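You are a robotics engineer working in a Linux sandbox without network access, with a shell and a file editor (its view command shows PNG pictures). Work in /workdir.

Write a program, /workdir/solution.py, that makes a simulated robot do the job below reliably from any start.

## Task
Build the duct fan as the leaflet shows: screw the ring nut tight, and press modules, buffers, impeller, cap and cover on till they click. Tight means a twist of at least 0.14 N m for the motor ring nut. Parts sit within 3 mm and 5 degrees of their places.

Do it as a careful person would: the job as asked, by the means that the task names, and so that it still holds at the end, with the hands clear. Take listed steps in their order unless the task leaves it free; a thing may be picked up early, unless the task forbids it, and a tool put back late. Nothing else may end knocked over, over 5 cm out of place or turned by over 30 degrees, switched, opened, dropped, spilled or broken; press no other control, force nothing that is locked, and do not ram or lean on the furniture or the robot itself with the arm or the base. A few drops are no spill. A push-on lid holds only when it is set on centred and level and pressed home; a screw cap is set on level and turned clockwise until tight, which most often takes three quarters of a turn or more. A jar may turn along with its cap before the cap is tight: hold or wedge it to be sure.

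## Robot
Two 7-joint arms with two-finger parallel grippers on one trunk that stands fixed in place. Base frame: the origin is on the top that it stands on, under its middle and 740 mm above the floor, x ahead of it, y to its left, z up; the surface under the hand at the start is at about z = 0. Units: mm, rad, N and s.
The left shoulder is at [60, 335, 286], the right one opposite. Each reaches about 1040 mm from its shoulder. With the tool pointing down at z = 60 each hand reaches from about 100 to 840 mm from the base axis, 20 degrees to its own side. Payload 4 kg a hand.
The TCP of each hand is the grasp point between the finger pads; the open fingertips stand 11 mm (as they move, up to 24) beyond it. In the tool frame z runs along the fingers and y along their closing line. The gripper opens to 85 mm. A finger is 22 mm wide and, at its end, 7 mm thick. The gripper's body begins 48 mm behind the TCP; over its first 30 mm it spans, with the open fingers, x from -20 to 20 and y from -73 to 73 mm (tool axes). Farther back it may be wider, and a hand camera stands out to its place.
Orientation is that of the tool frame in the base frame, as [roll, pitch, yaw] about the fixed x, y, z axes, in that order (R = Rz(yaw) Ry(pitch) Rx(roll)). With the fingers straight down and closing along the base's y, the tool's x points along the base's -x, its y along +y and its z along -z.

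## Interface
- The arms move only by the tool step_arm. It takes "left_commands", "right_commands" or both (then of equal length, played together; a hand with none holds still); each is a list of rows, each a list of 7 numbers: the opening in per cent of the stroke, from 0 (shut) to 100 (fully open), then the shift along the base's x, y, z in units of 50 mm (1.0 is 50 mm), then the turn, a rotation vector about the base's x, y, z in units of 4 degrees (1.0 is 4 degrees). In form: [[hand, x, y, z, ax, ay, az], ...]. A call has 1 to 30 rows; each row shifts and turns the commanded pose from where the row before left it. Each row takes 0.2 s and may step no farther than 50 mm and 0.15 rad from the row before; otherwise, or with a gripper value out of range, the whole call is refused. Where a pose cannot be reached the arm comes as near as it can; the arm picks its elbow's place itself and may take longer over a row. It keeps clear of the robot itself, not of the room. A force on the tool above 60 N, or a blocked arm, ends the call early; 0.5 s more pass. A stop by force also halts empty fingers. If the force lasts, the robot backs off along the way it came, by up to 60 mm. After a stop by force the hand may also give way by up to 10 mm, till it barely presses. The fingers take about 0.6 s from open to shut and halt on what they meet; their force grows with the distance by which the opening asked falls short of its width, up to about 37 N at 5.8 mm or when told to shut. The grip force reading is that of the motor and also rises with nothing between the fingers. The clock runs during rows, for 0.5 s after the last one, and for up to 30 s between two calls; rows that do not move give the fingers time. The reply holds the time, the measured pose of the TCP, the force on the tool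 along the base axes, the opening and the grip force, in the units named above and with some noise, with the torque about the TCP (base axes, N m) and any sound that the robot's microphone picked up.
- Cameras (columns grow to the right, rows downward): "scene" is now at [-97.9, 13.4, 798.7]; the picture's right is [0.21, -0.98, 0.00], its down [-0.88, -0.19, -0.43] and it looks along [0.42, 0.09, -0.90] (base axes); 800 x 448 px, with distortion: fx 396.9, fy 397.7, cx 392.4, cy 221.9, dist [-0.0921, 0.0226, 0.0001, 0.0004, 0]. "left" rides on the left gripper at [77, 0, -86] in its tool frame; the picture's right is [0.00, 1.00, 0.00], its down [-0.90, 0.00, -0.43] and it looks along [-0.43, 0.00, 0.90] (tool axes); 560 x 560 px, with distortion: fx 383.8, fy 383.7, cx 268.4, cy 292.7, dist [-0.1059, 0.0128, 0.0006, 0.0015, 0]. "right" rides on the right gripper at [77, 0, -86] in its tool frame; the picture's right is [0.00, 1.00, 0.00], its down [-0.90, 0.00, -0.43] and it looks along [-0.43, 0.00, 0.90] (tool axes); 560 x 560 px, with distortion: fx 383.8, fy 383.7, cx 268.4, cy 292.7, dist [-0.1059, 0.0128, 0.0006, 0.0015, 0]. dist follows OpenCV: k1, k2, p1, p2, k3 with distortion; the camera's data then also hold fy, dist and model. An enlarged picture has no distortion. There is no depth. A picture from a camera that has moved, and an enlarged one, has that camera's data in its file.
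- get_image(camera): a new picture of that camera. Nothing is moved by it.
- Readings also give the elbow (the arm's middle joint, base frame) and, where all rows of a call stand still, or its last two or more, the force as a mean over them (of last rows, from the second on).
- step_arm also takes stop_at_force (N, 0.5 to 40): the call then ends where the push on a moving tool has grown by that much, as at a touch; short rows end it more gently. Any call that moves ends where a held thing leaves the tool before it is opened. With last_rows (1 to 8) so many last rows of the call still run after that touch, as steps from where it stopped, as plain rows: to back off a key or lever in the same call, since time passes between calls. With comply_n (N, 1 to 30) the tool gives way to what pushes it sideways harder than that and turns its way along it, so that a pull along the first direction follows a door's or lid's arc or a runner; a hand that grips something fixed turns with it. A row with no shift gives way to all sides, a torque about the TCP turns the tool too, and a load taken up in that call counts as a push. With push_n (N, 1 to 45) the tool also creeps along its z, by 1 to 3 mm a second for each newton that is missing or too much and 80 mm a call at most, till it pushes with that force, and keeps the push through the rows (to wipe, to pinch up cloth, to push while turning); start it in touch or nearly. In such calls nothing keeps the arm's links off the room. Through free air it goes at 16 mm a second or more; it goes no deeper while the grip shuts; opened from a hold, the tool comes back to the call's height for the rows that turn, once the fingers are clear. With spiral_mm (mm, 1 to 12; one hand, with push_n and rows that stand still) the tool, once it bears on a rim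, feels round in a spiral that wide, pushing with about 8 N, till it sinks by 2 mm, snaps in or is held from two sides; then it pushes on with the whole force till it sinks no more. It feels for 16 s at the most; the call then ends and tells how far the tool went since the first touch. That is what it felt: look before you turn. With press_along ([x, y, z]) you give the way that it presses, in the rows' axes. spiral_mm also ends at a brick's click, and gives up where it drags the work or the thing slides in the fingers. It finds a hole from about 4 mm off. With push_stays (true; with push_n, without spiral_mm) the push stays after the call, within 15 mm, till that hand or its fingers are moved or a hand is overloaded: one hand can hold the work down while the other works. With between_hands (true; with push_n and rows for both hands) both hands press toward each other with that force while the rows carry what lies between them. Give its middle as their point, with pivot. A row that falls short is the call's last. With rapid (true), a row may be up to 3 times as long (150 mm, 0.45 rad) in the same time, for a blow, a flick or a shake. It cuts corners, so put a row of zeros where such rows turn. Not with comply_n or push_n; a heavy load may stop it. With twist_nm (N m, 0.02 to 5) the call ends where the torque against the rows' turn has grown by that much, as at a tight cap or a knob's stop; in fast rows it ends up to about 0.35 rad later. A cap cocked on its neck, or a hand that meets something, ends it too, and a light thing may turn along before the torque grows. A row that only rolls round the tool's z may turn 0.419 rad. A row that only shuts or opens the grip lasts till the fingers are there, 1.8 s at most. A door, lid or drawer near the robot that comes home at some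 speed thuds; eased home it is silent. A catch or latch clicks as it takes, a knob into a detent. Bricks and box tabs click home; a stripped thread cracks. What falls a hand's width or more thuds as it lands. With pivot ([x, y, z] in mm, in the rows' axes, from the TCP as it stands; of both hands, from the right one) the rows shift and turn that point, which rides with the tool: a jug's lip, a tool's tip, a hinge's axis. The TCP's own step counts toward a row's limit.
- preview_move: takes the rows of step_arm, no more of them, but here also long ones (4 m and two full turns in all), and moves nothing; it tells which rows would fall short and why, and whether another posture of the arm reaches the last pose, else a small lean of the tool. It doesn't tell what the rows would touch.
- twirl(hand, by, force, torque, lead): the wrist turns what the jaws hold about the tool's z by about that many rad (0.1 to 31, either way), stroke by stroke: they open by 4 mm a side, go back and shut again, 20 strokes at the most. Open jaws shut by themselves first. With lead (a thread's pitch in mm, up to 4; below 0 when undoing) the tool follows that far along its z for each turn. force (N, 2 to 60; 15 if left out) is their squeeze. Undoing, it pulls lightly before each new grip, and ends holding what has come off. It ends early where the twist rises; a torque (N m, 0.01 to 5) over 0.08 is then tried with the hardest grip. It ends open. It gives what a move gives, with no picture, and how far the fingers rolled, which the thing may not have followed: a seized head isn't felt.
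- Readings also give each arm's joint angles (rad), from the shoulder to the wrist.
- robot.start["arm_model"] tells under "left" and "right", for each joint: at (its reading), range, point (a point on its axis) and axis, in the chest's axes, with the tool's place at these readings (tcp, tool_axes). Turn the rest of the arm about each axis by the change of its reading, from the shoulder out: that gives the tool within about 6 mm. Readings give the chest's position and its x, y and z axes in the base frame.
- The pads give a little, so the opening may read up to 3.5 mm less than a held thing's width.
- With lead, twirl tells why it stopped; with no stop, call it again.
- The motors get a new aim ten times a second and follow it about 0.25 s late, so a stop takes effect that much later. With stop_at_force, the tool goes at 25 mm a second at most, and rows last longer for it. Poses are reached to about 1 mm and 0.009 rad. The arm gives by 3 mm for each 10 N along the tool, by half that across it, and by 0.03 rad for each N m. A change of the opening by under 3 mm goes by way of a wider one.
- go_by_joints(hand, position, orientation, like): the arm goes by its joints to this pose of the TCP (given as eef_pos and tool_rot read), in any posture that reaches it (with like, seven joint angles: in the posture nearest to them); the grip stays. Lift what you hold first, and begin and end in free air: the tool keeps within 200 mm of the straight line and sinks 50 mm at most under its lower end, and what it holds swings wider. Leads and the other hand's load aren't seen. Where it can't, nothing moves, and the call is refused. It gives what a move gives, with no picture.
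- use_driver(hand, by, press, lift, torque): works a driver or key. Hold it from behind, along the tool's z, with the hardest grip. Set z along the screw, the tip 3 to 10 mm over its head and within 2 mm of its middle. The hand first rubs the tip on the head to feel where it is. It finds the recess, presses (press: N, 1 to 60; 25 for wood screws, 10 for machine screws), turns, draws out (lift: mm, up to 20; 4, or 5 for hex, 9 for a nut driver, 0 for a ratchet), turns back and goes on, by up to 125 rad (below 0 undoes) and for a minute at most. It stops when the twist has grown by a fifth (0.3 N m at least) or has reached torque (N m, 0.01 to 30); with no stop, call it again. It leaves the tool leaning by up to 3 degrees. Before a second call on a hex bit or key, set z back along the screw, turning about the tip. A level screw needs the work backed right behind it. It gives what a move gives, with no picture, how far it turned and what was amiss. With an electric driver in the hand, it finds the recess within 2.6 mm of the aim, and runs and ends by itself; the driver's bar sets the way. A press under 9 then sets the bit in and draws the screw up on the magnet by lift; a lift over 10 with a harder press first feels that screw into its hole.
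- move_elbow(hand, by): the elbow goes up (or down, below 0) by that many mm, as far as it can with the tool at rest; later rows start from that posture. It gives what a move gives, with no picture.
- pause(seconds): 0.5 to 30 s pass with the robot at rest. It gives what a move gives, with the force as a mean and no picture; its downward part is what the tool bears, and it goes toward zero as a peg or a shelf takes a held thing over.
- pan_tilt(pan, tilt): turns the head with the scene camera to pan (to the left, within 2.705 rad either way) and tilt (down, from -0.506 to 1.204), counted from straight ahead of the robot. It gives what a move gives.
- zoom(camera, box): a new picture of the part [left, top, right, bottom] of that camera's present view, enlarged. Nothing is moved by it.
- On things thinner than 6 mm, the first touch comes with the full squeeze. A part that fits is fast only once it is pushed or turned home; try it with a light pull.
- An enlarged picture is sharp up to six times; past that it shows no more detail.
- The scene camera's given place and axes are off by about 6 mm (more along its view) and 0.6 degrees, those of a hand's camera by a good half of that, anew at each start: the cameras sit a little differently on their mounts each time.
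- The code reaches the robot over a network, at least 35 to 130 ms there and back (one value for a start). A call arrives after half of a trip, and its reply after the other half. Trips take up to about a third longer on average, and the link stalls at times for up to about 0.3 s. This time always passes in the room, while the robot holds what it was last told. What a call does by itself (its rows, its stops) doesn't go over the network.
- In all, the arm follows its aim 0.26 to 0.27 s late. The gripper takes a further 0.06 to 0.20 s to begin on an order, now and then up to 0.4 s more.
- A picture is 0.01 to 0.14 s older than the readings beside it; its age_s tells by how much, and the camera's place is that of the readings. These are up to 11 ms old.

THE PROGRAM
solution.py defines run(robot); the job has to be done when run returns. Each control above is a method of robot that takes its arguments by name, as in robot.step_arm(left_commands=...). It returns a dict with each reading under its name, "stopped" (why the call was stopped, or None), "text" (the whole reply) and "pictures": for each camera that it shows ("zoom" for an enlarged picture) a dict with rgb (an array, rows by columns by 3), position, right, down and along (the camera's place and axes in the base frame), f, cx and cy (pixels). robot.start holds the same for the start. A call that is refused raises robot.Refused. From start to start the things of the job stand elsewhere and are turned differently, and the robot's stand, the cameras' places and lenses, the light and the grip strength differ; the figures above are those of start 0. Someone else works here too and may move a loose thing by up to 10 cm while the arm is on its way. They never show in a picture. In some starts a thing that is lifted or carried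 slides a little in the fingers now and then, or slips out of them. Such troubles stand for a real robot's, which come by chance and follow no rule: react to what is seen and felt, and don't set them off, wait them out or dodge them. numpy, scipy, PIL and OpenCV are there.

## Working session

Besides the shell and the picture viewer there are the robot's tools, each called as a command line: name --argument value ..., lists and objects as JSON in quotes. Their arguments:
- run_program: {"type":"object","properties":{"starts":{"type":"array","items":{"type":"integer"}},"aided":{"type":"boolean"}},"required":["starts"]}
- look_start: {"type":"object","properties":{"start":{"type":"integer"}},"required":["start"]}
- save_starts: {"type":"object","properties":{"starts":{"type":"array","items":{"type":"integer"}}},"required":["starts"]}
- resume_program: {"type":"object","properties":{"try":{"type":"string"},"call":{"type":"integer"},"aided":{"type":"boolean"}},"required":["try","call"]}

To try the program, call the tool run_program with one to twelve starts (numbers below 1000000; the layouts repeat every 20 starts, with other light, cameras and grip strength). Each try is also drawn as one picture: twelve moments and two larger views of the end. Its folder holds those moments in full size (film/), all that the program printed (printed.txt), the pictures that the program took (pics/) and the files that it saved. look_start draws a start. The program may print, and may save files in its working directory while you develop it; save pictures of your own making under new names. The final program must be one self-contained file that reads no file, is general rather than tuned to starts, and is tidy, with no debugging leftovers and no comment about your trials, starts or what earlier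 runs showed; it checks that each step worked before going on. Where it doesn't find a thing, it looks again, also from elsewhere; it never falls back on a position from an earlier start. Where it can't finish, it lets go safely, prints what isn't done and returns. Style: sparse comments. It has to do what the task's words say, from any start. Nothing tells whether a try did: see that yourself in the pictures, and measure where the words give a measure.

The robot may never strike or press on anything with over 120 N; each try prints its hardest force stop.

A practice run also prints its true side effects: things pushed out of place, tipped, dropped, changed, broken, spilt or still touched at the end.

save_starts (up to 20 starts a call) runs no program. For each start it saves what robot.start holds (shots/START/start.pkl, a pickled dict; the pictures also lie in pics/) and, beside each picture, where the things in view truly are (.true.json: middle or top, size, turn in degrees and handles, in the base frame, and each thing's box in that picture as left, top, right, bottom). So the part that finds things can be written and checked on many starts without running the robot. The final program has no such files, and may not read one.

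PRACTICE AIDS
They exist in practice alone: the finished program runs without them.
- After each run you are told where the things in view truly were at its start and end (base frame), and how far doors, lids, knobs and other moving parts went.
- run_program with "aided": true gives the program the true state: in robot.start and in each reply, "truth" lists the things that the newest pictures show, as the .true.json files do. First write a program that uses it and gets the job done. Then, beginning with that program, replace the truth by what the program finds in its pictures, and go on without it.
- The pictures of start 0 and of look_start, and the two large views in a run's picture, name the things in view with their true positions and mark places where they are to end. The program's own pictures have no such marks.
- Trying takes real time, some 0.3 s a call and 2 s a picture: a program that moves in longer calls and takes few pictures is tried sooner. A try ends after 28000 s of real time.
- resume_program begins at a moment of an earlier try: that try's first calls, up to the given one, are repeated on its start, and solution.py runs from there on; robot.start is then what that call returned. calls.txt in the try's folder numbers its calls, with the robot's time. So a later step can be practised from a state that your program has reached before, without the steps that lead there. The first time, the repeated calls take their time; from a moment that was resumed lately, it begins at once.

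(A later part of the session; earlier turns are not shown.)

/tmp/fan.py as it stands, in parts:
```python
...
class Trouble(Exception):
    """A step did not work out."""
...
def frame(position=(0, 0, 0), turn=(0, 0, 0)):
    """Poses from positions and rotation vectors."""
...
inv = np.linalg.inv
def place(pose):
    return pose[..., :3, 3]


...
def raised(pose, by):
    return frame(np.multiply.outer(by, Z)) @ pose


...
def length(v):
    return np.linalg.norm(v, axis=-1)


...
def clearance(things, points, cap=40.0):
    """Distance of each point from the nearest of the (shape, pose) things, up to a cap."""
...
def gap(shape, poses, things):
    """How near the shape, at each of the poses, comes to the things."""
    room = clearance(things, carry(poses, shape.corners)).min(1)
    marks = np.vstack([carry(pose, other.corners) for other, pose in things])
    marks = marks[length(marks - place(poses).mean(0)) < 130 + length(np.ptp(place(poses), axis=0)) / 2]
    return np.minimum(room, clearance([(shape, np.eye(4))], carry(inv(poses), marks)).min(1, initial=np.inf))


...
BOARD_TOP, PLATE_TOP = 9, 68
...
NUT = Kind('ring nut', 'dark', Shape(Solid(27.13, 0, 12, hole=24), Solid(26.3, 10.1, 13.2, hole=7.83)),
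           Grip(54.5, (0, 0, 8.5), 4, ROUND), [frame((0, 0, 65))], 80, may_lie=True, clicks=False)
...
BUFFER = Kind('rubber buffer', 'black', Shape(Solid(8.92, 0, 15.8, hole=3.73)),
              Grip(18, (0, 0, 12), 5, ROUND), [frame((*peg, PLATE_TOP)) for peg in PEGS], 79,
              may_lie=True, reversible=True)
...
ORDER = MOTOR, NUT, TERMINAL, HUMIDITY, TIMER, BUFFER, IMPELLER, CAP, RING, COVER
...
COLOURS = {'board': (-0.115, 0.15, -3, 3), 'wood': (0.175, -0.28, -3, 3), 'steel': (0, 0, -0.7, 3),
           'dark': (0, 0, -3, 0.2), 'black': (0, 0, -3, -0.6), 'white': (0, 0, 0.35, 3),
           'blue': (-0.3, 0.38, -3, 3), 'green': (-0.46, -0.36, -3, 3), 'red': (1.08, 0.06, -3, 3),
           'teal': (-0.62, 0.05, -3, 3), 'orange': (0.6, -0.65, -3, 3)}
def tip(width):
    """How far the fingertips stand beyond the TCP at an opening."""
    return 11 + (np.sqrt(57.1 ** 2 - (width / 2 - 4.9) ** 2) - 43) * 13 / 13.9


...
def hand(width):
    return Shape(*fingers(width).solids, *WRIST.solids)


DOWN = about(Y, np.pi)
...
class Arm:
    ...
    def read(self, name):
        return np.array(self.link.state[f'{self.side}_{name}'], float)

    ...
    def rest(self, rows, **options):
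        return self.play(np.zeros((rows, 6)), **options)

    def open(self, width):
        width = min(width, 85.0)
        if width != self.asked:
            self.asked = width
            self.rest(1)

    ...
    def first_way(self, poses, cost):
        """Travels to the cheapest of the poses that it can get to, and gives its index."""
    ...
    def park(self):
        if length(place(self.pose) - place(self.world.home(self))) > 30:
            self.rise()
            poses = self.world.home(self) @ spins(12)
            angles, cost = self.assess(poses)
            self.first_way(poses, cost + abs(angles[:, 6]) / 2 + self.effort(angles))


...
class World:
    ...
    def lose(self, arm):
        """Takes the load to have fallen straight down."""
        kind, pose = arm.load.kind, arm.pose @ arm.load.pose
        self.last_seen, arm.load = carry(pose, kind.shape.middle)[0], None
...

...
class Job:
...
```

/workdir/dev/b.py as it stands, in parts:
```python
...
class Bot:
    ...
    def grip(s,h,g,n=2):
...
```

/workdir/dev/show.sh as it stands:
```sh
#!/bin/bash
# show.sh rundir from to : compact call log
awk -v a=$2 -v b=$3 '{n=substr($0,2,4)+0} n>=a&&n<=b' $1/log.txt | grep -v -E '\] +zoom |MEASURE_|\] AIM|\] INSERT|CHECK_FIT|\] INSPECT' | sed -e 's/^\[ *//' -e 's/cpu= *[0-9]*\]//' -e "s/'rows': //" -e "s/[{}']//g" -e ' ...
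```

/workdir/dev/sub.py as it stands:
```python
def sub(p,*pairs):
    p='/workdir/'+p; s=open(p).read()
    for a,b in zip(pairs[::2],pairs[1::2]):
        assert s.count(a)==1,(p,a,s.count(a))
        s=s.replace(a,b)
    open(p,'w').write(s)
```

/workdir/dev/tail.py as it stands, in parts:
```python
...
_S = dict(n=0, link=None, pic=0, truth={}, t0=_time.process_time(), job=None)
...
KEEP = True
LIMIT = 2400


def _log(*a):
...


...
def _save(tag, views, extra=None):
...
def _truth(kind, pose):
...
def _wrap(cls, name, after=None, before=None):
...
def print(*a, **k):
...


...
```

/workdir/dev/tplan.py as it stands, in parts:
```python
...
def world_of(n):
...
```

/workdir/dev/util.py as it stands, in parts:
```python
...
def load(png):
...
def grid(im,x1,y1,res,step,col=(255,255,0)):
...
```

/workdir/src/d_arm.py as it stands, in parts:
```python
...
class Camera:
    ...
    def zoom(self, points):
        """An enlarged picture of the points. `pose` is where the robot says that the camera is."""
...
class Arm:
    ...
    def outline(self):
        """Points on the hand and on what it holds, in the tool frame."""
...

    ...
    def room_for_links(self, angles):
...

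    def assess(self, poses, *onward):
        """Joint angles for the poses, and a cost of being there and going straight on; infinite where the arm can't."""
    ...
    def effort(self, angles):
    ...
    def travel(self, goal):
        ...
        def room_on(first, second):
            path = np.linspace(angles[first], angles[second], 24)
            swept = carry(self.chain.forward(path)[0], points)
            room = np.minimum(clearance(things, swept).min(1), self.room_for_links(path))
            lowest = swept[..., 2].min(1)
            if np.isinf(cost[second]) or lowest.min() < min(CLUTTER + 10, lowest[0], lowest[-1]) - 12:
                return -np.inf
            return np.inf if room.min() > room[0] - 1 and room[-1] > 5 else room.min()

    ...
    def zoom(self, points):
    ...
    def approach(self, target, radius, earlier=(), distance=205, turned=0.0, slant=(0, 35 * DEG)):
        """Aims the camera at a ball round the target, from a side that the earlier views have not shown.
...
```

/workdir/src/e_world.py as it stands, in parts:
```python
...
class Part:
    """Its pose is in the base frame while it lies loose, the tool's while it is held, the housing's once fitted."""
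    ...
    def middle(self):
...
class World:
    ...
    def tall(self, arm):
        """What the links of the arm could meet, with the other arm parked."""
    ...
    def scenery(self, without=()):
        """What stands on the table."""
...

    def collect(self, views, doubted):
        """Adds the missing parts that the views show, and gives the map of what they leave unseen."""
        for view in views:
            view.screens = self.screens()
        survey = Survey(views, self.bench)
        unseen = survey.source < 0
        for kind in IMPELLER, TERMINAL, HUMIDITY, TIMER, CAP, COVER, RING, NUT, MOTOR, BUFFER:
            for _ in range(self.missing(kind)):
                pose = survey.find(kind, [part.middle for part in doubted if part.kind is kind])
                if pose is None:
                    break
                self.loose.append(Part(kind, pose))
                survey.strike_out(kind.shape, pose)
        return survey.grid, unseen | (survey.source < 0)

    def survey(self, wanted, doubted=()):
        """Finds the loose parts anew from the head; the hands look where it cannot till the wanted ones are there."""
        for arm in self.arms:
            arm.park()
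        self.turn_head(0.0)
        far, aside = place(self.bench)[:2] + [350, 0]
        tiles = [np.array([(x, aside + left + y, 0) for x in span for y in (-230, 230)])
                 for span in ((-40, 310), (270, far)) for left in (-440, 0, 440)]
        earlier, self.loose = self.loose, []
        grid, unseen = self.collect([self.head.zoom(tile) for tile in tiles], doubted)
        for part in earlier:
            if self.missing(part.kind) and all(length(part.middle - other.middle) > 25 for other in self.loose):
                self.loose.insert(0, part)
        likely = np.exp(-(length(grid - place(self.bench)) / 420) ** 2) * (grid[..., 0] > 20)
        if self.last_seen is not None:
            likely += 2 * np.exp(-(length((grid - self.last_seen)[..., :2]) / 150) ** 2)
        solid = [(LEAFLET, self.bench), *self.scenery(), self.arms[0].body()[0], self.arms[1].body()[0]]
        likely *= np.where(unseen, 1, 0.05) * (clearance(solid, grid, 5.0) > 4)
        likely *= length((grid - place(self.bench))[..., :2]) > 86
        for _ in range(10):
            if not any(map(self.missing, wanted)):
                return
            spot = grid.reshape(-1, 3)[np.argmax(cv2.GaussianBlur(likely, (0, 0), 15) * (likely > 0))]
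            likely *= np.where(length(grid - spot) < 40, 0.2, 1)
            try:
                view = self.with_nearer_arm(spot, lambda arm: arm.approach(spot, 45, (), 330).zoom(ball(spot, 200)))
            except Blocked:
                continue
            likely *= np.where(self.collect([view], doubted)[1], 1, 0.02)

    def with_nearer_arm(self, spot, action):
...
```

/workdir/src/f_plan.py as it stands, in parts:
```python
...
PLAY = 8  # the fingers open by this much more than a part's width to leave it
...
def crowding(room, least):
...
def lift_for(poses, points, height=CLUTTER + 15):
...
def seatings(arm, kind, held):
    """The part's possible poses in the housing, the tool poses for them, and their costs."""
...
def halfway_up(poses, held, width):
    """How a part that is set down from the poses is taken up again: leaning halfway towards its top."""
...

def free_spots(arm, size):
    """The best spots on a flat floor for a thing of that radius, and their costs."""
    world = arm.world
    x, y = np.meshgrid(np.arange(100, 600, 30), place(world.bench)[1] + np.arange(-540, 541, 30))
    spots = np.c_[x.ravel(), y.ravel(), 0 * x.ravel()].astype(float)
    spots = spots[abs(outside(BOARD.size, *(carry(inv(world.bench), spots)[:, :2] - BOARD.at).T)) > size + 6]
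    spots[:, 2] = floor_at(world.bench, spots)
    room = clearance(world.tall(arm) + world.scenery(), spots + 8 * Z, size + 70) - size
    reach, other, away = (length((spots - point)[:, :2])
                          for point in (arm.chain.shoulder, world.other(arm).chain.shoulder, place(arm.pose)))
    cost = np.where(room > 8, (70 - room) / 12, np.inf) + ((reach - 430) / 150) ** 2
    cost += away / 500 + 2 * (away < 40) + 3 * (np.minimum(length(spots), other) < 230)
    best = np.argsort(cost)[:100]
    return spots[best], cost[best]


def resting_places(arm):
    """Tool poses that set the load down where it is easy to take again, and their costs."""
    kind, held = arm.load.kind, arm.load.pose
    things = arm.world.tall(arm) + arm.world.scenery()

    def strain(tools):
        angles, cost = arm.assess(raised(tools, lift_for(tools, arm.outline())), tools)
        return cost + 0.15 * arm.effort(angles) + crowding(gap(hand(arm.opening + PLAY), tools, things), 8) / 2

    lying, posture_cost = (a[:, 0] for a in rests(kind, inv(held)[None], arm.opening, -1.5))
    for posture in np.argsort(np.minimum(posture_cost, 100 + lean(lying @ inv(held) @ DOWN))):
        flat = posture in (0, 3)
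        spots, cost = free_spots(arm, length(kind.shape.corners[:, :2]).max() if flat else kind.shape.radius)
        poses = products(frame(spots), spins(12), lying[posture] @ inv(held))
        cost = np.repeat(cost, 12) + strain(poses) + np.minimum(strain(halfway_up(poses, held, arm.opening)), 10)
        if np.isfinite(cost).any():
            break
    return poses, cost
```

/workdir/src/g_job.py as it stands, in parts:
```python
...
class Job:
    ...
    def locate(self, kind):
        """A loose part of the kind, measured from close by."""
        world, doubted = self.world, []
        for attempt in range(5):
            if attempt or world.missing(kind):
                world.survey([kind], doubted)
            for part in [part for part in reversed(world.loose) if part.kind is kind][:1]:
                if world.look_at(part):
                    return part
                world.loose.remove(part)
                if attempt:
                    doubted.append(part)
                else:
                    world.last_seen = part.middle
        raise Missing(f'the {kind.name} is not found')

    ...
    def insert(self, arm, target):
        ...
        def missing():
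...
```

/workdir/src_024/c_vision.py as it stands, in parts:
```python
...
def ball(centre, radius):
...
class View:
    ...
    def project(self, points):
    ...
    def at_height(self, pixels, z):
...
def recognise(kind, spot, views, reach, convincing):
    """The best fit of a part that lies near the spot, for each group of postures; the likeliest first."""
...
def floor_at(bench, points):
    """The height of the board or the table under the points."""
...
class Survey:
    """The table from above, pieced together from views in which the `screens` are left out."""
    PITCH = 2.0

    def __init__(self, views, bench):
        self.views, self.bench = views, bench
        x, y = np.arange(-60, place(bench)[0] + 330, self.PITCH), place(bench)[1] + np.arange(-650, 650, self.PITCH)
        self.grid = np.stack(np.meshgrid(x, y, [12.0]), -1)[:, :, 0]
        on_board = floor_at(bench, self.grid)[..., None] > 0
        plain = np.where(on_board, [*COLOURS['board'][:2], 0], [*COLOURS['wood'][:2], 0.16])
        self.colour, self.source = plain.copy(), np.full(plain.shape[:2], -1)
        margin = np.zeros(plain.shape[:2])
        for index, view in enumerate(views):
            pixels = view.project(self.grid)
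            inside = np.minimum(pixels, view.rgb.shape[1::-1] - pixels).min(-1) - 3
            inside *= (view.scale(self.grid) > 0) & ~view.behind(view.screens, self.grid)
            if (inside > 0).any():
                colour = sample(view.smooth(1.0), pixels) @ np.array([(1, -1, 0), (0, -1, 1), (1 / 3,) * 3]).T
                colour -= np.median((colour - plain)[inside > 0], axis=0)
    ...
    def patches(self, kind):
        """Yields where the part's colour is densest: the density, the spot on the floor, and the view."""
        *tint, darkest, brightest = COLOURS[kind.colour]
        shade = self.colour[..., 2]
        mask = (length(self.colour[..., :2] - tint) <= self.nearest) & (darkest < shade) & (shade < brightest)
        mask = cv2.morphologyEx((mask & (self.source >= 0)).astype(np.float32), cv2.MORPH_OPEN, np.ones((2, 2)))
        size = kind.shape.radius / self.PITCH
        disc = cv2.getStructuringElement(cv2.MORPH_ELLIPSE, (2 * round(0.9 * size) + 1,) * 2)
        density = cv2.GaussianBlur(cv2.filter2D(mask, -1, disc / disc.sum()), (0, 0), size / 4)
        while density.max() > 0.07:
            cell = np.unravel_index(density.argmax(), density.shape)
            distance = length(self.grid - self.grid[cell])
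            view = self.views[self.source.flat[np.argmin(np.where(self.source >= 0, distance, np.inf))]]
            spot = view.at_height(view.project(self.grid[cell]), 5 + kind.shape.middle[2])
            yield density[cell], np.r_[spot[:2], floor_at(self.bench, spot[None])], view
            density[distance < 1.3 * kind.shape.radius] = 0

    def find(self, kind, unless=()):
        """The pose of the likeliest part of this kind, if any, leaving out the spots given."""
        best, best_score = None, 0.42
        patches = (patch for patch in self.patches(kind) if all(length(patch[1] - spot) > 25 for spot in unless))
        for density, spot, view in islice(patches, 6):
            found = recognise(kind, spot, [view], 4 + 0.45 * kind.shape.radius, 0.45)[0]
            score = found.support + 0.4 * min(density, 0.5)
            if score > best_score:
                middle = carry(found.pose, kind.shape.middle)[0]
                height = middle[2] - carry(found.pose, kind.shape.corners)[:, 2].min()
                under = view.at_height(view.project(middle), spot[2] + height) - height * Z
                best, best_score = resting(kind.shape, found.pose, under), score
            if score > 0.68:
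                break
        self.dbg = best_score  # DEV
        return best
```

```bash
cd /workdir && for f in runs/027_start41 runs/027_start47 runs/028_start41 runs/028_start45; do echo $f; grep -B2 'PRINT Trying again: the part is not between' $f/log.txt | grep -E 'step_arm|go_by' | sed -E 's/ +/ /g' | cut -c1-170; done; ls runs | tr '\n' ' '; sed -n 120,200p dev/tail.py
```

```text
runs/027_start41
[ 279 t= 665.8 cpu= 77] step_arm left {'stop_at_force': 4, 'rows': '27 open 0 d [ 0. 0. -107.] r [ 0. -0. 0.]'} -> pos [ 130.7 -216.1 99.1] F [-0.5 0.9 0. ] Tz -0.01 open
[ 324 t= 747.3 cpu= 84] step_arm left {'rows': '6 open 0 d [ 0. 0. 115.] r [ 0. 0. -0.]'} -> pos [ 160.3 -185.4 141.7] F [-0.1 -1. -0.1] Tz 0.01 open 0.1 q3/7 -0.007 -1.3
runs/027_start47
[ 254 t= 670.5 cpu= 99] go_by_joints left {'hand': 'left', 'position': '[ 408. -101. 144.]'} -> pos [ 407.7 -100.3 143.9] F [-1. -0.1 0. ] Tz 0.0 open 0.2 q3/7 -0.016 2.2
[ 475 t=1090.0 cpu= 146] go_by_joints right {'hand': 'right', 'position': '[258. 191. 158.]'} -> pos [323.8 117.6 180.8] F [-3.7 2.1 -0.6] Tz 0.0 open 0.0 q3/7 -0.002 -1.
[ 595 t=1276.2 cpu= 170] go_by_joints left {'hand': 'left', 'position': '[502. 302. 255.]'} -> pos [501.9 301.4 255.5] F [0.5 0.3 1. ] Tz -0.02 open 0.0 q3/7 0.019 -0.581
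runs/028_start41
[ 69 t= 147.6 cpu= 31] step_arm left {'rows': '5 open 0 d [ 0. 0. 106.09] r [-0. 0. -0.]'} -> pos [521. 109.6 191.6] F [0.6 0.2 0.5] Tz 0.01 open 0.0 q3/7 0.014 0.093 
runs/028_start45
[ 225 t= 540.3 cpu= 70] go_by_joints right {'hand': 'right', 'position': '[275. 43. 162.]'} -> pos [415.6 -90. 158.6] F [-2.4 3.2 0. ] Tz 0.02 open 0.2 q3/7 -0.003 -0.885
002_start1 003_start1 004_start16 005_start16 006_start16 007_start16 008_start16 009_start16 010_start16 011_start16 012_start16 013_start16 014_start16 015_start16 016_start21 016_start23 016_start28 016_start35 017_start20 017_start22 017_start24 017_start25 017_start26 017_start27 017_start29 017_start31 017_start34 017_start36 017_start38 017_start39 018_start10 018_start12 018_start16 018_start9 019_start16 020_start0 020_start1 020_start15 020_start2 020_start3 020_start5 020_start7 020_start8 021_start4 021_start6 022_start0 024_start41 024_start47 025_start3 025_start41 025_start47 025_start8 026_start47 026_start8 027_start41 027_start47 028_start41 028_start42 028_start43 028_start45 028_start46 028_start48 028_start54 028_start55 028_start58 028_start59 _wrap(World, 'survey', lambda s, r, *a: [_log('  loose', p.kind.name, _truth(p.kind, p.pose)) for p in s.loose], lambda s, w, *a: [k.name for k in w])
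_wrap(World, 'inspect', lambda s, r, part, arm: _log('= inspected', r, arm.side, part.kind.name, _fit(s, 'inspect ' + part.kind.name), _truth(part.kind, part.pose)), lambda s, p, arm: p.kind.name)
_wrap(World, 'measure_housing', lambda s, r, arm, *a: _log('= housing', r, arm.side, _fit(s, 'housing'), place(s.dbg[0].pose), rotation_of(s.dbg[0].pose) / DEG, [t['centre'] for t in _S['truth'].get('all') or [] if t['name'] == 'fan housing']))
_wrap(Job, 'screw', lambda s, r, *a: _log('= screwed, missing', s.dbg5))
_wrap(Job, 'take', lambda s, r, part, g: _log('= taken', _fit(s, 'take ' + part.kind.name)), lambda s, part, g: f'{part.kind.name} {g.arm.side} cost {g.cost:.1f} width {g.width} opening {g.opening} tool lean {lean(g.pose @ DOWN) / DEG:.0f} held lean {lean(g.held @ DOWN) / DEG:.0f} {place(g.held)}')
_wrap(Job, 'measure_load', lambda s, r, arm: _log('= load', arm.load.kind.name, _fit(s, 'load ' + arm.load.kind.name, arm.pose), 'in tool', place(arm.load.pose), f'{lean(arm.load.pose @ DOWN) / DEG:.1f}', f'alt {s.dbg4[0].support:.2f}/{s.dbg4[1].support:.2f}', place(inv(arm.pose) @ s.dbg4[1].pose) - place(inv(arm.pose) @ s.dbg4[0].pose), f'{lean(inv(s.dbg4[0].pose) @ s.dbg4[1].pose) / DEG:.1f}', _truth(arm.load.kind, arm.pose @ arm.load.pose)))
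_wrap(Job, 'check_fit', lambda s, r, arm, kind, target: _log('= check', kind.name, 'seen', r, 'latched', s.link.latched, _fit(s, 'check ' + kind.name), s.dbg3[0], f'{s.dbg3[1] / DEG:.1f}', _truth(kind, s.dbg[0].pose)))
for _n in 'put_aside', 'aim', 'insert', 'press':
    _wrap(Job, _n)
_wrap(Job, 'fit_one', None, lambda s, kind: '=' * 30 + ' ' + kind.name)
_wrap(Arm, 'park', None, lambda s: s.side) if 0 else 0
_best0 = best_grasp


def best_grasp(*a, **k):
    t = _time.process_time()
    r = _best0(*a, **k)
    _log(f'best_grasp {_time.process_time() - t:.1f} s')
    return r


_print0 = print


def print(*a, **k):
    if 'file' not in k:
        _log('PRINT', *a)
    if 'file' in k or str(a[0]).startswith(('The fan', 'Not', 'Stopped')):
        _print0(*a, **k)


_run0 = run


def run(robot):
    try:
        _run0(robot)
    except Exception:
        _log(_tb.format_exc())
        _print0(_tb.format_exc()[-200:])
    finally:
        if KEEP:
            _pickle.dump(_S.get('kept'), open('kept.pkl', 'wb'))
    _print0(f"calls {_S['n']} pics {_S['pic']} cpu {_time.process_time() - _S['t0']:.0f}")
```

```bash
cd /workdir && cp -r src src_028 && cat > /tmp/e1.py <<'EOF'
import sys
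sys.path.insert(0,'dev')
from sub import sub
sub('src/d_arm.py', "room = np.minimum(clearance(things, swept).min(1), self.room_for_links(path))",
    "room = np.minimum(clearance(things, swept).min(1), self.room_for_links(path) + 8)")

sub('src/c_vision.py',
'''    """The table from above, pieced together from views in which the `screens` are left out."""
    PITCH = 2.0

    def __init__(self, views, bench):
        self.views, self.bench = views, bench
        x, y = np.arange(-60, place(bench)[0] + 330, self.PITCH), place(bench)[1] + np.arange(-650, 650, self.PITCH)
        self.grid = np.stack(np.meshgrid(x, y, [12.0]), -1)[:, :, 0]
        on_board = floor_at(bench, self.grid)[..., None] > 0
        plain = np.where(on_board, [*COLOURS['board'][:2], 0], [*COLOURS['wood'][:2], 0.16])
''',
'''    """The table or the housing's top, pieced together from views in which the `screens` are left out."""
    PITCH = 2.0

    def __init__(self, views, bench, on_housing=False):
        self.views, self.bench, self.lift = views, bench, (PLATE_TOP - BOARD_TOP) * on_housing
        spans = ((-86, 86),) * 2 if on_housing else ((-60 - place(bench)[0], 330), (-650, 650))
        x, y = (centre + np.arange(*span, self.PITCH) for centre, span in zip(place(bench), spans))
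        self.grid = np.stack(np.meshgrid(x, y, [12.0 + self.lift]), -1)[:, :, 0]
        on_board = floor_at(bench, self.grid)[..., None] > 0
        board = (0, 0, 0.47) if on_housing else (*COLOURS['board'][:2], 0)
        plain = np.where(on_board, board, [*COLOURS['wood'][:2], 0.16])
''',
'''            spot = view.at_height(view.project(self.grid[cell]), 5 + kind.shape.middle[2])
            yield density[cell], np.r_[spot[:2], floor_at(self.bench, spot[None])], view
''',
'''            spot = view.at_height(view.project(self.grid[cell]), self.lift + 5 + kind.shape.middle[2])
            yield density[cell], np.r_[spot[:2], self.lift + floor_at(self.bench, spot[None])], view
''',
'''    def find(self, kind, unless=()):
        """The pose of the likeliest part of this kind, if any, leaving out the spots given."""
        best, best_score = None, 0.42
        patches = (patch for patch in self.patches(kind) if all(length(patch[1] - spot) > 25 for spot in unless))
        for density, spot, view in islice(patches, 6):
            found = recognise(kind, spot, [view], 4 + 0.45 * kind.shape.radius, 0.45)[0]
            score = found.support + 0.4 * min(density, 0.5)
''',
'''    def find(self, kind, doubted, lenient):
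        """The pose of the likeliest part of this kind, if any, other than the doubted ones."""
        plain = 0.78 if kind is BUFFER else 0.5
        best, best_score = None, plain - 0.15 * lenient
        unless = [part.middle for part in doubted if part.kind is kind]
        patches = (patch for patch in self.patches(kind) if all(length(patch[1] - spot) > 25 for spot in unless))
        for density, spot, view in islice(patches, 6):
            found = recognise(kind, spot, [view], 4 + 0.45 * kind.shape.radius, 0.45)[0]
            on_its_rim = kind is NUT and abs(found.pose[2, 2]) < 0.5
            score = found.support + 0.4 * min(density, 0.5) - 0.25 * on_its_rim
''',
'''            if score > 0.68:
''', '''            if score > max(plain, 0.68):
''')

sub('src/e_world.py',
'''    def collect(self, views, doubted):
''', '''    def collect(self, views, doubted, lenient):
''',
'''survey.find(kind, [part.middle for part in doubted if part.kind is kind])''', '''survey.find(kind, doubted, lenient)''',
'''    def survey(self, wanted, doubted=()):
''', '''    def look_on_housing(self, kind, doubted, lenient):
        top = place(self.housing) + PLATE_TOP * Z
        view = self.with_nearer_arm(top, lambda arm: arm.approach(top, 100, slant=(0, 0.3)).zoom(ball(top, 125)))
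        view.screens += [(part.kind.shape, self.housing @ part.pose) for part in self.fitted
                         if COLOURS[part.kind.colour][:2] == COLOURS[kind.colour][:2]]
        pose = Survey([view], self.bench, on_housing=True).find(kind, doubted, lenient)
        self.dbg6 = view, pose  # DEV
        if pose is not None:
            self.loose.append(Part(kind, pose))

    def survey(self, wanted, doubted=(), lenient=False):
''',
'''self.collect([self.head.zoom(tile) for tile in tiles], doubted)''', '''self.collect([self.head.zoom(tile) for tile in tiles], doubted, lenient)''',
'''        if self.last_seen is not None:
            likely += 2 * np.exp(-(length((grid - self.last_seen)[..., :2]) / 150) ** 2)
''', '''        if self.last_seen is not None:
            likely += 2 * np.exp(-(length((grid - self.last_seen)[..., :2]) / 150) ** 2)
            if self.missing(wanted[0]) and length((self.last_seen - place(self.housing))[:2]) < 250:
                self.look_on_housing(wanted[0], doubted, lenient)
''',
'''self.collect([view], doubted)[1]''', '''self.collect([view], doubted, lenient)[1]''')

sub('src/g_job.py',
'''                world.survey([kind], doubted)
            for part in [part for part in reversed(world.loose) if part.kind is kind][:1]:
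''', '''                world.survey([kind], doubted, lenient=attempt > 1)
            for part in [part for part in reversed(world.loose) if part.kind is kind][:None if attempt else 1]:
''')

sub('src/f_plan.py',
'''def free_spots(arm, size):
    """The best spots on a flat floor for a thing of that radius, and their costs."""
''', '''def fitter_for(arm):
    """The arm that is to fit the load: the one that holds it, unless the other is much better at its seat."""
    kind, other = arm.load.kind, arm.world.other(arm)
    held = inv(frame(kind.grip.centre) @ DOWN @ frame((kind.grip.depth - tip(kind.grip.width)) * Z))
    own, others = (seatings(each, kind, held)[2].min() for each in (arm, other))
    return other if own > others + 12 else arm


def free_spots(arm, fitter, size):
    """The best spots on a flat floor for a thing of that radius that the fitter is to take, and their costs."""
''',
'''    reach, other, away = (length((spots - point)[:, :2])
                          for point in (arm.chain.shoulder, world.other(arm).chain.shoulder, place(arm.pose)))
    cost = np.where(room > 8, (70 - room) / 12, np.inf) + ((reach - 430) / 150) ** 2
    cost += away / 500 + 2 * (away < 40) + 3 * (np.minimum(length(spots), other) < 230)
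''', '''    reach = {each: length((spots - each.chain.shoulder)[:, :2]) for each in world.arms}
    away = length((spots - place(arm.pose))[:, :2])
    cost = np.where(room > 8, (70 - room) / 12, np.inf) + sum(((reach[each] - 430) / 210) ** 2 for each in (arm, fitter))
    cost += away / 500 + 2 * (away < 40) + 3 * (np.min([length(spots), *reach.values()], axis=0) < 230)
''',
'''    kind, held = arm.load.kind, arm.load.pose
    things = arm.world.tall(arm) + arm.world.scenery()

    def strain(tools):
        angles, cost = arm.assess(raised(tools, lift_for(tools, arm.outline())), tools)
        return cost + 0.15 * arm.effort(angles) + crowding(gap(hand(arm.opening + PLAY), tools, things), 8) / 2
''', '''    kind, held, fitter = arm.load.kind, arm.load.pose, fitter_for(arm)

    def strain(user, tools):
        angles, cost = user.assess(raised(tools, lift_for(tools, arm.outline())), tools)
        room = gap(hand(arm.opening + PLAY), tools, arm.world.tall(user) + arm.world.scenery())
        return cost + 0.15 * user.effort(angles) + crowding(room, 8) / 2
''',
'''free_spots(arm, length(''', '''free_spots(arm, fitter, length(''',
'''        cost = np.repeat(cost, 12) + strain(poses) + np.minimum(strain(halfway_up(poses, held, arm.opening)), 10)
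''', '''        follow_up = strain(fitter, halfway_up(poses, held, arm.opening))
        cost = np.repeat(cost, 12) + strain(arm, poses) + np.minimum(follow_up, 10)
''')
EOF
python3 /tmp/e1.py; cat dev/tplan.py; cat /tmp/t3.py; cat /tmp/t1.py; cat dev/an_survey.py
```

```text
import sys; sys.path.insert(0,'/workdir/dev')
from lib import *
from fake import Fake
N={'motor': 'fan motor', 'ring nut': 'motor ring nut', 'impeller': 'fan impeller', 'cover': 'fan grille cover'}
def world_of(n):
    r=Fake(n); link=Link(r); w=World(link); T=r.start['truth']
    h=[t for t in T if t['name']=='fan housing'][0]['centre']; w.bench=w.housing=frame((h[0],h[1],0))
    for a in w.arms: a.housing=w.housing
    link.state['head pan, tilt']=[0,1.15]
    return w,T
if __name__=='__main__':
  for n in map(int,sys.argv[1:]):
    w,T=world_of(n); out=[]
    for arm in w.arms:
        held=frame((0,0,23))@DOWN
        tg,poses,cost=seatings(arm,NUT,held); i=cost.argmin()
        q=arm.chain.follow(arm.chain.inverse(raised(poses[i:i+1],75))[0],poses[i:i+1])[0]
        rooms=[]
        for sg in -1,1:
            qq=q
            for k in range(1,5): qq=arm.chain.follow(qq,poses[i:i+1]@about(Z,sg*k*0.45))[0]
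            P=arm.chain.forward(qq)[1][0]
            rooms.append((round(float(arm.room_for_links(qq)[0])),round(float(clearance([(WALLS,w.bench),(LEAFLET,w.bench)],P[3:4],400.)[0])),round(qq[0,2],2)))
        out.append(f'{arm.side} cost {cost.min():.1f} {rooms}')
    print(n,place(w.bench),*out)
import sys; sys.path.insert(0,'/workdir/dev')
from tplan import *
w,T=world_of(42)
for a in w.arms:
    print(a.side,place(a.pose),a.read('joint angles'))
    pts=carry(a.pose,a.outline())
    print([round(float(clearance([t],pts).min())) for t in a.obstacles()], a.room_for_links(a.read('joint angles')[None]), place(w.home(a)))
a=w.arms[1]
poses=w.home(a)@spins(12); print(a.assess(poses)[1])
q0=a.read('joint angles')
for p in poses[[0,6]]:
    q=a.chain.inverse(p[None])[0][0]; path=np.linspace(q0,q,24); sw=carry(a.chain.forward(path)[0],a.outline())
    print(clearance(a.obstacles(),sw).min(1).round(),a.room_for_links(path).round())
import sys; sys.path.insert(0,'/workdir/dev')
from tplan import *
def fill(w,T):
    for k in ORDER:
        for t in T:
            if t['name'].startswith(N.get(k.name,k.name)) and 'centre' in t and 'work' not in t['name']:
                c=np.array(t['centre'],float); w.loose.append(Part(k,resting(k.shape,about(Z,t.get('yaw',0)*DEG),np.r_[c[:2],floor_at(w.bench,c[None])])))
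for n,kind,turn in (1,TIMER,about(X,np.pi/2)),(7,TERMINAL,about(X,-np.pi/2)),(19,HUMIDITY,about(X,np.pi)),(2,BUFFER,about(Y,np.pi/2)),(3,MOTOR,about(Y,np.pi/2)),(8,NUT,about(Y,np.pi)),(8,CAP,about(Y,np.pi)),(5,RING,about(Y,np.pi/2)):
    w,T=world_of(n); fill(w,T)
    part=[p for p in w.loose if p.kind is kind][0]
    part.pose=w.settled(kind,resting(kind.shape,part.pose@turn,np.r_[part.middle[:2],floor_at(w.bench,part.middle[None])]))
    print(n,kind.name,part.middle)
    for step in range(5):
        t=time.time(); g=best_grasp(w,part,[])
        if g is None: print('   none'); break
        print(f'   {g.arm.side} cost {g.cost:.1f} width {g.width} tool lean {lean(g.pose@DOWN)/DEG:.0f} held {lean(g.held@DOWN)/DEG:.0f} {time.time()-t:.1f}s',end=' ')
        if aligned(kind,g.held,g.width): print('DIRECT'); break
        a=g.arm; a.pose=raised(g.pose,110); a.load=Part(kind,g.held,g.width); w.loose.remove(part); w.link.state[a.side+'_opening']=g.width; w.link.state[a.side+'_joint angles']=a.chain.inverse(a.pose[None])[0][0]
        t=time.time(); poses,cost=resting_places(a); i=cost.argmin()
        part.pose=w.settled(kind,poses[i]@g.held); w.loose.append(part); a.load=None
        print('-> put',part.middle,f'lean {lean(part.pose)/DEG:.0f} cost {cost[i]:.1f} finite {np.isfinite(cost).sum()} {time.time()-t:.1f}s')
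        if np.isfinite(cost).sum()<13:
            a.load=Part(kind,g.held,g.width); w.loose.remove(part); th=w.tall(a)+w.scenery()
            for tools in poses, halfway_up(poses,g.held,a.opening):
                up=raised(tools, lift_for(tools, a.outline()))
                q,m=a.chain.inverse(up); q2,m2=a.chain.follow(q,tools); gp=gap(hand(a.opening+PLAY),tools,th)
                print('        lean',round(lean(tools[0]@DOWN)/DEG),'cam up',tools[0,2,0].round(2),'ik',(m>0.03).sum(),'follow',(m2>0.03).sum(),'links',(a.room_for_links(q2)>5).sum(),'all',np.isfinite(a.assess(up,tools)[1]).sum(),'gap',(gp>8).sum())
            w.loose.append(part); a.load=None
import sys; sys.path.insert(0,'/workdir/dev')
from tplan import *
from an_cal import zooms, raw
import re
def first_survey(run):
    n=int(run.split('start')[1]); w,T=world_of(n%20)
    zs=zooms(run); on=False; files=[]; last={}
    for l in open(run+'/log.txt'):
        m=re.search(r"go_by_joints (\w+) .*q3/7 \S+ (\S+)",l)
        if m and not files: last[m[1]]=float(m[2])
        if '] SURVEY' in l: on=True
        m=re.match(r'\[ *(\d+).*zoom \{.camera.: .scene',l)
        if on and m: files.append(zs[int(m[1])])
        if len(files)==6: break
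    for a in w.arms:
        poses=w.home(a)@spins(12); q=a.chain.inverse(poses)[0]; i=abs(q[:,6]-last[a.side]).argmin()
        a.pose=poses[i]; w.link.state[a.side+'_joint angles']=q[i]
    return w,T,[raw(f) for f in files]
if __name__=='__main__':
  for run in sys.argv[1:]:
    w,T,views=first_survey(run)
    for v in views: v.screens=w.screens()
    s=Survey(views,w.bench); out=[]
    for kind in IMPELLER, TERMINAL, HUMIDITY, TIMER, CAP, COVER, RING, NUT, MOTOR, BUFFER:
        for k in range(len(kind.seats)+1):
            pose=s.find(kind)
            if pose is None: break
            m=carry(pose,kind.shape.middle)[0]
            d=min([length(m-t['centre']) for t in T if t['name'].startswith(N.get(kind.name,kind.name)) and 'centre' in t]+[999])
            out.append(f"{kind.name[:3] if kind is not BUFFER else 'b'}{'' if d<20 else '!GHOST'} {s.dbg:.2f}")
            if d<20 or kind is BUFFER: s.strike_out(kind.shape,pose)
            else: break
    print(run[5:],*out,flush=True)
```

save_starts --starts '[60,61,62,63,64,65,66,67,68,69,70,71,72,73,74,75,76,77,78,79]'

```text
shots/60: start.pkl, pics/000_scene.true.json, pics/000_right.true.json, pics/000_left.true.json
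shots/61: start.pkl, pics/000_scene.true.json, pics/000_right.true.json, pics/000_left.true.json
shots/62: start.pkl, pics/000_scene.true.json, pics/000_right.true.json, pics/000_left.true.json
shots/63: start.pkl, pics/000_scene.true.json, pics/000_right.true.json, pics/000_left.true.json
shots/64: start.pkl, pics/000_scene.true.json, pics/000_right.true.json, pics/000_left.true.json
shots/65: start.pkl, pics/000_scene.true.json, pics/000_right.true.json, pics/000_left.true.json
shots/66: start.pkl, pics/000_scene.true.json, pics/000_right.true.json, pics/000_left.true.json
shots/67: start.pkl, pics/000_scene.true.json, pics/000_right.true.json, pics/000_left.true.json
shots/68: start.pkl, pics/000_scene.true.json, pics/000_right.true.json, pics/000_left.true.json
shots/69: start.pkl, pics/000_scene.true.json, pics/000_right.true.json, pics/000_left.true.json
shots/70: start.pkl, pics/000_scene.true.json, pics/000_right.true.json, pics/000_left.true.json
shots/71: start.pkl, pics/000_scene.true.json, pics/000_right.true.json, pics/000_left.true.json
shots/72: start.pkl, pics/000_scene.true.json, pics/000_right.true.json, pics/000_left.true.json
shots/73: start.pkl, pics/000_scene.true.json, pics/000_right.true.json, pics/000_left.true.json
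shots/74: start.pkl, pics/000_scene.true.json, pics/000_right.true.json, pics/000_left.true.json
shots/75: start.pkl, pics/000_scene.true.json, pics/000_right.true.json, pics/000_left.true.json
shots/76: start.pkl, pics/000_scene.true.json, pics/000_right.true.json, pics/000_left.true.json
shots/77: start.pkl, pics/000_scene.true.json, pics/000_right.true.json, pics/000_left.true.json
shots/78: start.pkl, pics/000_scene.true.json, pics/000_right.true.json, pics/000_left.true.json
shots/79: start.pkl, pics/000_scene.true.json, pics/000_right.true.json, pics/000_left.true.json
```

save_starts --starts '[80,81,82,83,84,85,86,87,88,89,90,91,92,93,94,95,96,97,98,99]'

```text
shots/80: start.pkl, pics/000_scene.true.json, pics/000_right.true.json, pics/000_left.true.json
shots/81: start.pkl, pics/000_scene.true.json, pics/000_right.true.json, pics/000_left.true.json
shots/82: start.pkl, pics/000_scene.true.json, pics/000_right.true.json, pics/000_left.true.json
shots/83: start.pkl, pics/000_scene.true.json, pics/000_right.true.json, pics/000_left.true.json
shots/84: start.pkl, pics/000_scene.true.json, pics/000_right.true.json, pics/000_left.true.json
shots/85: start.pkl, pics/000_scene.true.json, pics/000_right.true.json, pics/000_left.true.json
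shots/86: start.pkl, pics/000_scene.true.json, pics/000_right.true.json, pics/000_left.true.json
shots/87: start.pkl, pics/000_scene.true.json, pics/000_right.true.json, pics/000_left.true.json
shots/88: start.pkl, pics/000_scene.true.json, pics/000_right.true.json, pics/000_left.true.json
shots/89: start.pkl, pics/000_scene.true.json, pics/000_right.true.json, pics/000_left.true.json
shots/90: start.pkl, pics/000_scene.true.json, pics/000_right.true.json, pics/000_left.true.json
shots/91: start.pkl, pics/000_scene.true.json, pics/000_right.true.json, pics/000_left.true.json
shots/92: start.pkl, pics/000_scene.true.json, pics/000_right.true.json, pics/000_left.true.json
shots/93: start.pkl, pics/000_scene.true.json, pics/000_right.true.json, pics/000_left.true.json
shots/94: start.pkl, pics/000_scene.true.json, pics/000_right.true.json, pics/000_left.true.json
shots/95: start.pkl, pics/000_scene.true.json, pics/000_right.true.json, pics/000_left.true.json
shots/96: start.pkl, pics/000_scene.true.json, pics/000_right.true.json, pics/000_left.true.json
shots/97: start.pkl, pics/000_scene.true.json, pics/000_right.true.json, pics/000_left.true.json
shots/98: start.pkl, pics/000_scene.true.json, pics/000_right.true.json, pics/000_left.true.json
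shots/99: start.pkl, pics/000_scene.true.json, pics/000_right.true.json, pics/000_left.true.json
```

```bash
cd /workdir && cat dev/fake.py; export OMP_NUM_THREADS=1; timeout 500 python3 /tmp/t1.py
```

```text
"""kinematic stand-in for dry runs"""
import pickle, json, glob, numpy as np
from scipy.spatial.transform import Rotation
class Fake:
    class Refused(Exception): pass
    def __init__(s,n):
        s.start=pickle.load(open(f'/workdir/shots/{n}/start.pkl','rb')); t=json.load(open(glob.glob(f'/workdir/shots/{n}/pics/*scene.true.json')[0]))
        s.start['truth']=t if isinstance(t,list) else t['things']; s.st=dict(s.start); s.n=0
    def pan_tilt(s,pan,tilt): s.st['head pan, tilt']=[pan,tilt]; return s.st
    def get_image(s,camera): return s.st
    def zoom(s,camera,box): return dict(s.st,pictures={'zoom':s.start['pictures'][camera]})
    def go_by_joints(s,hand,position,orientation,like):
        s.st['time_s']+=round(1+1.5*abs(np.subtract(like,s.st[hand+'_joint angles'])).max(),1); s.n+=1
        s.st.update({hand+'_eef_pos':position,hand+'_tool_rot':orientation,hand+'_joint angles':np.round(like,2)}); return s.st
1 timer module [ 174.   -234.      8.75]
   left cost 17.3 width 48 tool lean 0 held 90 0.3s -> put [520.   565.     8.75] lean 90 cost 2.7 finite 680 1.7s
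   left cost 10.6 width 48 tool lean 45 held 45 0.2s -> put [490.   565.    11.35] lean 0 cost 1.6 finite 75 1.4s
   left cost 0.8 width 18 tool lean 0 held 0 0.7s DIRECT
7 terminal block [ 198.   -360.      8.75]
   left cost 13.8 width 40 tool lean 45 held 45 0.5s -> put [370.  -85.   20.4] lean 0 cost 1.8 finite 232 1.1s
   right cost 0.7 width 18 tool lean 0 held 0 0.9s DIRECT
19 humidity module [ 410.   -448.     11.35]
   right cost 19.1 width 18 tool lean 45 held 135 0.7s -> put [400.   235.    24.77] lean 90 cost 5.7 finite 141 1.3s
   right cost 9.6 width 18 tool lean 45 held 45 0.6s -> put [ 430.   -305.     20.35] lean 0 cost 1.7 finite 359 1.4s
   right cost 0.9 width 18 tool lean 0 held 0 0.8s DIRECT
2 rubber buffer [ 244.   -286.     17.92]
   right cost 12.2 width 18 tool lean 30 held 60 0.9s -> put [ 550.  -485.     7.9] lean 0 cost 4.6 finite 18 1.3s
   right cost 0.6 width 18 tool lean 0 held 0 2.0s DIRECT
3 motor [ 518. -161.   31.]
   right cost 11.5 width 44 tool lean 30 held 60 1.4s -> put [ 550.   -255.     39.25] lean 0 cost 1.7 finite 124 1.2s
   right cost 0.5 width 6 tool lean 0 held 0 4.4s DIRECT
8 ring nut [284.  261.   15.6]
   left cost 20.4 width 54.5 tool lean 45 held 135 0.7s -> put [370.   -85.    36.13] lean 90 cost 1.7 finite 246 0.8s
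   left cost 9.5 width 54.5 tool lean 45 held 45 0.4s -> put [ 340.  -115.    15.6] lean 0 cost 0.9 finite 251 0.8s
   left cost 0.8 width 54.5 tool lean 0 held 0 0.9s DIRECT
8 shaft cap [141.  86.   7.]
   right cost 19.3 width 24 tool lean 30 held 150 0.9s -> put [ 550. -415.   12.] lean 90 cost 14.5 finite 13 1.1s
   right cost 14.8 width 24 tool lean 0 held 90 0.4s -> put [ 580. -385.   12.] lean 90 cost 1.5 finite 1007 1.3s
   right cost 11.1 width 24 tool lean 30 held 60 0.6s -> put [ 550. -415.    7.] lean 0 cost 4.8 finite 15 1.4s
   right cost 0.5 width 24 tool lean 0 held 0 1.0s DIRECT
5 air guide ring [300.   132.    59.46]
   left cost 11.2 width 3.5 tool lean 52 held 45 1.0s -> put [460.  485.   18.5] lean 0 cost 1.1 finite 173 1.3s
   left cost 0.4 width 3.5 tool lean 0 held 0 1.3s DIRECT
```

```bash
cd /workdir && export OMP_NUM_THREADS=1 && cat > /tmp/t4.py <<'EOF'
import sys; sys.path.insert(0,'/workdir/dev')
from tplan import *
import fake
class F2(fake.Fake):
    pass
for n in list(range(20))+[42]+list(range(60,100)):
    out=[]
    for first in 0,1:
        w,T=world_of(n)
        w.link.state['text']=''; w.link.robot.st['text']=''; w.link.robot.st['stopped']=None
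        w.link.robot.pause=lambda **k: w.link.robot.st
        w.link.robot.step_arm=lambda **k: w.link.robot.st
        a=w.arms[first]
        room=a.room_for_links(a.read('joint angles')[None])[0]
        try:
            if first: a.park(); r='ok'
            else:
                a.approach(place(w.housing)+68*Z,420/3.8,[],420,1.2,(0,0.3)); r='ok'
        except Trouble as e: r='FAIL '+str(e)
        if r!='ok' or room<10 or w.link.robot.n>1: out.append(f'{a.side} room {room:.0f} {r} legs {w.link.robot.n}')
    if out: print(n,*out,flush=True)
EOF
timeout 550 python3 /tmp/t4.py
```

```text
42 right room 1 ok legs 1
60 right room 7 ok legs 1
73 right room -4 ok legs 1
80 right room 1 ok legs 1
84 right room 10 ok legs 1
```

```bash
cd /workdir && export OMP_NUM_THREADS=1 && cat > /tmp/t5.py <<'EOF'
import sys; sys.path.insert(0,'/workdir/dev')
from tplan import *
seen=set()
for n in range(20):
    w,T=world_of(n)
    key=tuple(place(w.bench).round(-1)[:2])
    if key in seen: continue
    seen.add(key); out=[]
    for kind in ORDER:
        held = inv(frame(kind.grip.centre) @ DOWN @ frame((kind.grip.depth - tip(kind.grip.width)) * Z))
        for seat in kind.seats:
            w.free_seats=lambda k,seat=seat:[seat]
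            c=[seatings(a,kind,held)[2].min() for a in w.arms]
            out.append(f'{kind.name[:3]} {c[0]:.0f}/{c[1]:.0f}')
            w.fitted.append(Part(kind,seat))
    print(n,key,*out)
EOF
timeout 550 python3 /tmp/t5.py
```

```text
0 (np.float64(320.0), np.float64(120.0)) mot 0/0 rin 1/1 ter 1/1 hum 1/1 tim 3/1 rub 1/0 rub 4/1 rub 0/0 rub 0/0 imp 0/0 sha 1/1 air 1/1 cov 0/0
1 (np.float64(320.0), np.float64(20.0)) mot 0/0 rin 1/1 ter 1/1 hum 1/1 tim 1/1 rub 1/0 rub 1/1 rub 0/0 rub 0/0 imp 0/0 sha 1/1 air 1/1 cov 0/0
3 (np.float64(320.0), np.float64(220.0)) mot 2/0 rin 3/1 ter 1/1 hum 2/1 tim 4/1 rub 4/0 rub inf/1 rub 1/0 rub 1/2 imp 2/0 sha 2/1 air 2/1 cov 1/0
4 (np.float64(320.0), np.float64(80.0)) mot 0/0 rin 1/1 ter 1/1 hum 1/1 tim 2/1 rub 1/0 rub 3/1 rub 0/0 rub 0/0 imp 0/0 sha 1/1 air 1/1 cov 0/0
5 (np.float64(280.0), np.float64(-20.0)) mot 0/0 rin 1/1 ter 1/1 hum 1/2 tim 1/1 rub 1/3 rub 1/1 rub 0/0 rub 0/1 imp 0/0 sha 1/1 air 1/1 cov 0/0
14 (np.float64(320.0), np.float64(-20.0)) mot 0/0 rin 1/1 ter 1/1 hum 1/1 tim 1/1 rub 1/1 rub 0/1 rub 0/0 rub 0/0 imp 0/0 sha 1/1 air 1/1 cov 0/0
15 (np.float64(280.0), np.float64(-120.0)) mot 0/1 rin 1/2 ter 1/1 hum 1/4 tim 1/1 rub 1/inf rub 0/1 rub 0/2 rub 0/0 imp 0/1 sha 1/2 air 1/1 cov 0/1
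```

```bash
cd /workdir && cat > /tmp/e2.py <<'EOF'
import sys
sys.path.insert(0,'dev')
from sub import sub
sub('dev/tail.py', "LIMIT = 2400\n", "LIMIT = 4000\nDROP = 0.0\nSPREAD = 100\n",
"_best0 = best_grasp\n", '''_aim0 = Job.aim


def _aim(self, arm):
    rng = _S.setdefault('rng', np.random.default_rng(int(abs(self.link.robot.start['left_eef_pos'][0]) * 10)))
    if rng.random() < DROP and _S.get('dropped') is not arm.load.kind:
        _S['dropped'] = arm.load.kind
        t, poses, cost = seatings(arm, arm.load.kind, arm.load.pose)
        a = rng.uniform(0, 7)
        off = np.r_[np.array([np.cos(a), np.sin(a)]) * rng.uniform(58, SPREAD), 135 - place(t)[0, 2]]
        poses = frame(off - np.r_[place(t[cost.argmin()])[:2], 0]) @ poses
        arm.first_way(poses, np.where(length(place(t) - place(t[cost.argmin()])) < 1, cost, np.inf))
        _log('PRINT dropping', arm.load.kind.name, off)
        self.world.lose(arm)
        arm.open(85)
        arm.rest(5)
        raise Trouble('dropped on purpose')
    return _aim0(self, arm)


Job.aim = _aim
_wrap(World, 'look_on_housing', lambda s, r, kind, *a: _log('= on housing', _save('top', [s.dbg6[0]]), s.dbg6[1] is not None and _truth(kind, s.dbg6[1])))
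_best0 = best_grasp
''')
EOF
python3 /tmp/e2.py; sed -i 's/^DROP = .*/DROP = 0.45/' dev/tail.py; dev/build.sh; cat dev/build.sh; cat dev/ev.sh
```

```text
#!/bin/bash
cd /workdir
if [ "$1" = final ]; then cat src/[a-z]_*.py | grep -v '# DEV$' > solution.py; else cat src/[a-z]_*.py dev/tail.py > solution.py; fi
python3 -m pyflakes solution.py 2>/dev/null | head; python3 -c "import ast;ast.parse(open('solution.py').read())"
#!/bin/bash
# ev.sh rundir from to width: events only
dev/show.sh $1 ${2:-0} ${3:-9999} 400 | grep -E 'PRINT|leant|fingers rolled|TAKE|PUT_ASIDE|SURVEY|REFUSED|= inspected|= taken|= screwed|= load|= check|heard|PRESS|housing False|Error|spiral' | sed -e 's/ d[0-9][0-9][0-9]_[a-z_]*/&@/' -e 's/_[a-z_]*@//' -e 's/t= *[0-9.]* //' -e 's/ ev -*[0-9]*//' -e 's/push_n: 10, spiral_mm: 3, 6 open 0 d \[0. 0. 0.\]/SPIRAL/' -e 's/(\(left\|right\) hand): it sank and bears again, or is held from two sides//' -e 's/the [a-z]* tool went since the first touch://' -e 's/ Tz [-0-9.]* open [0-9.]* q3.7 [-0-9.]* [-0-9.]*//' | cut -c1-${4:-190}
```

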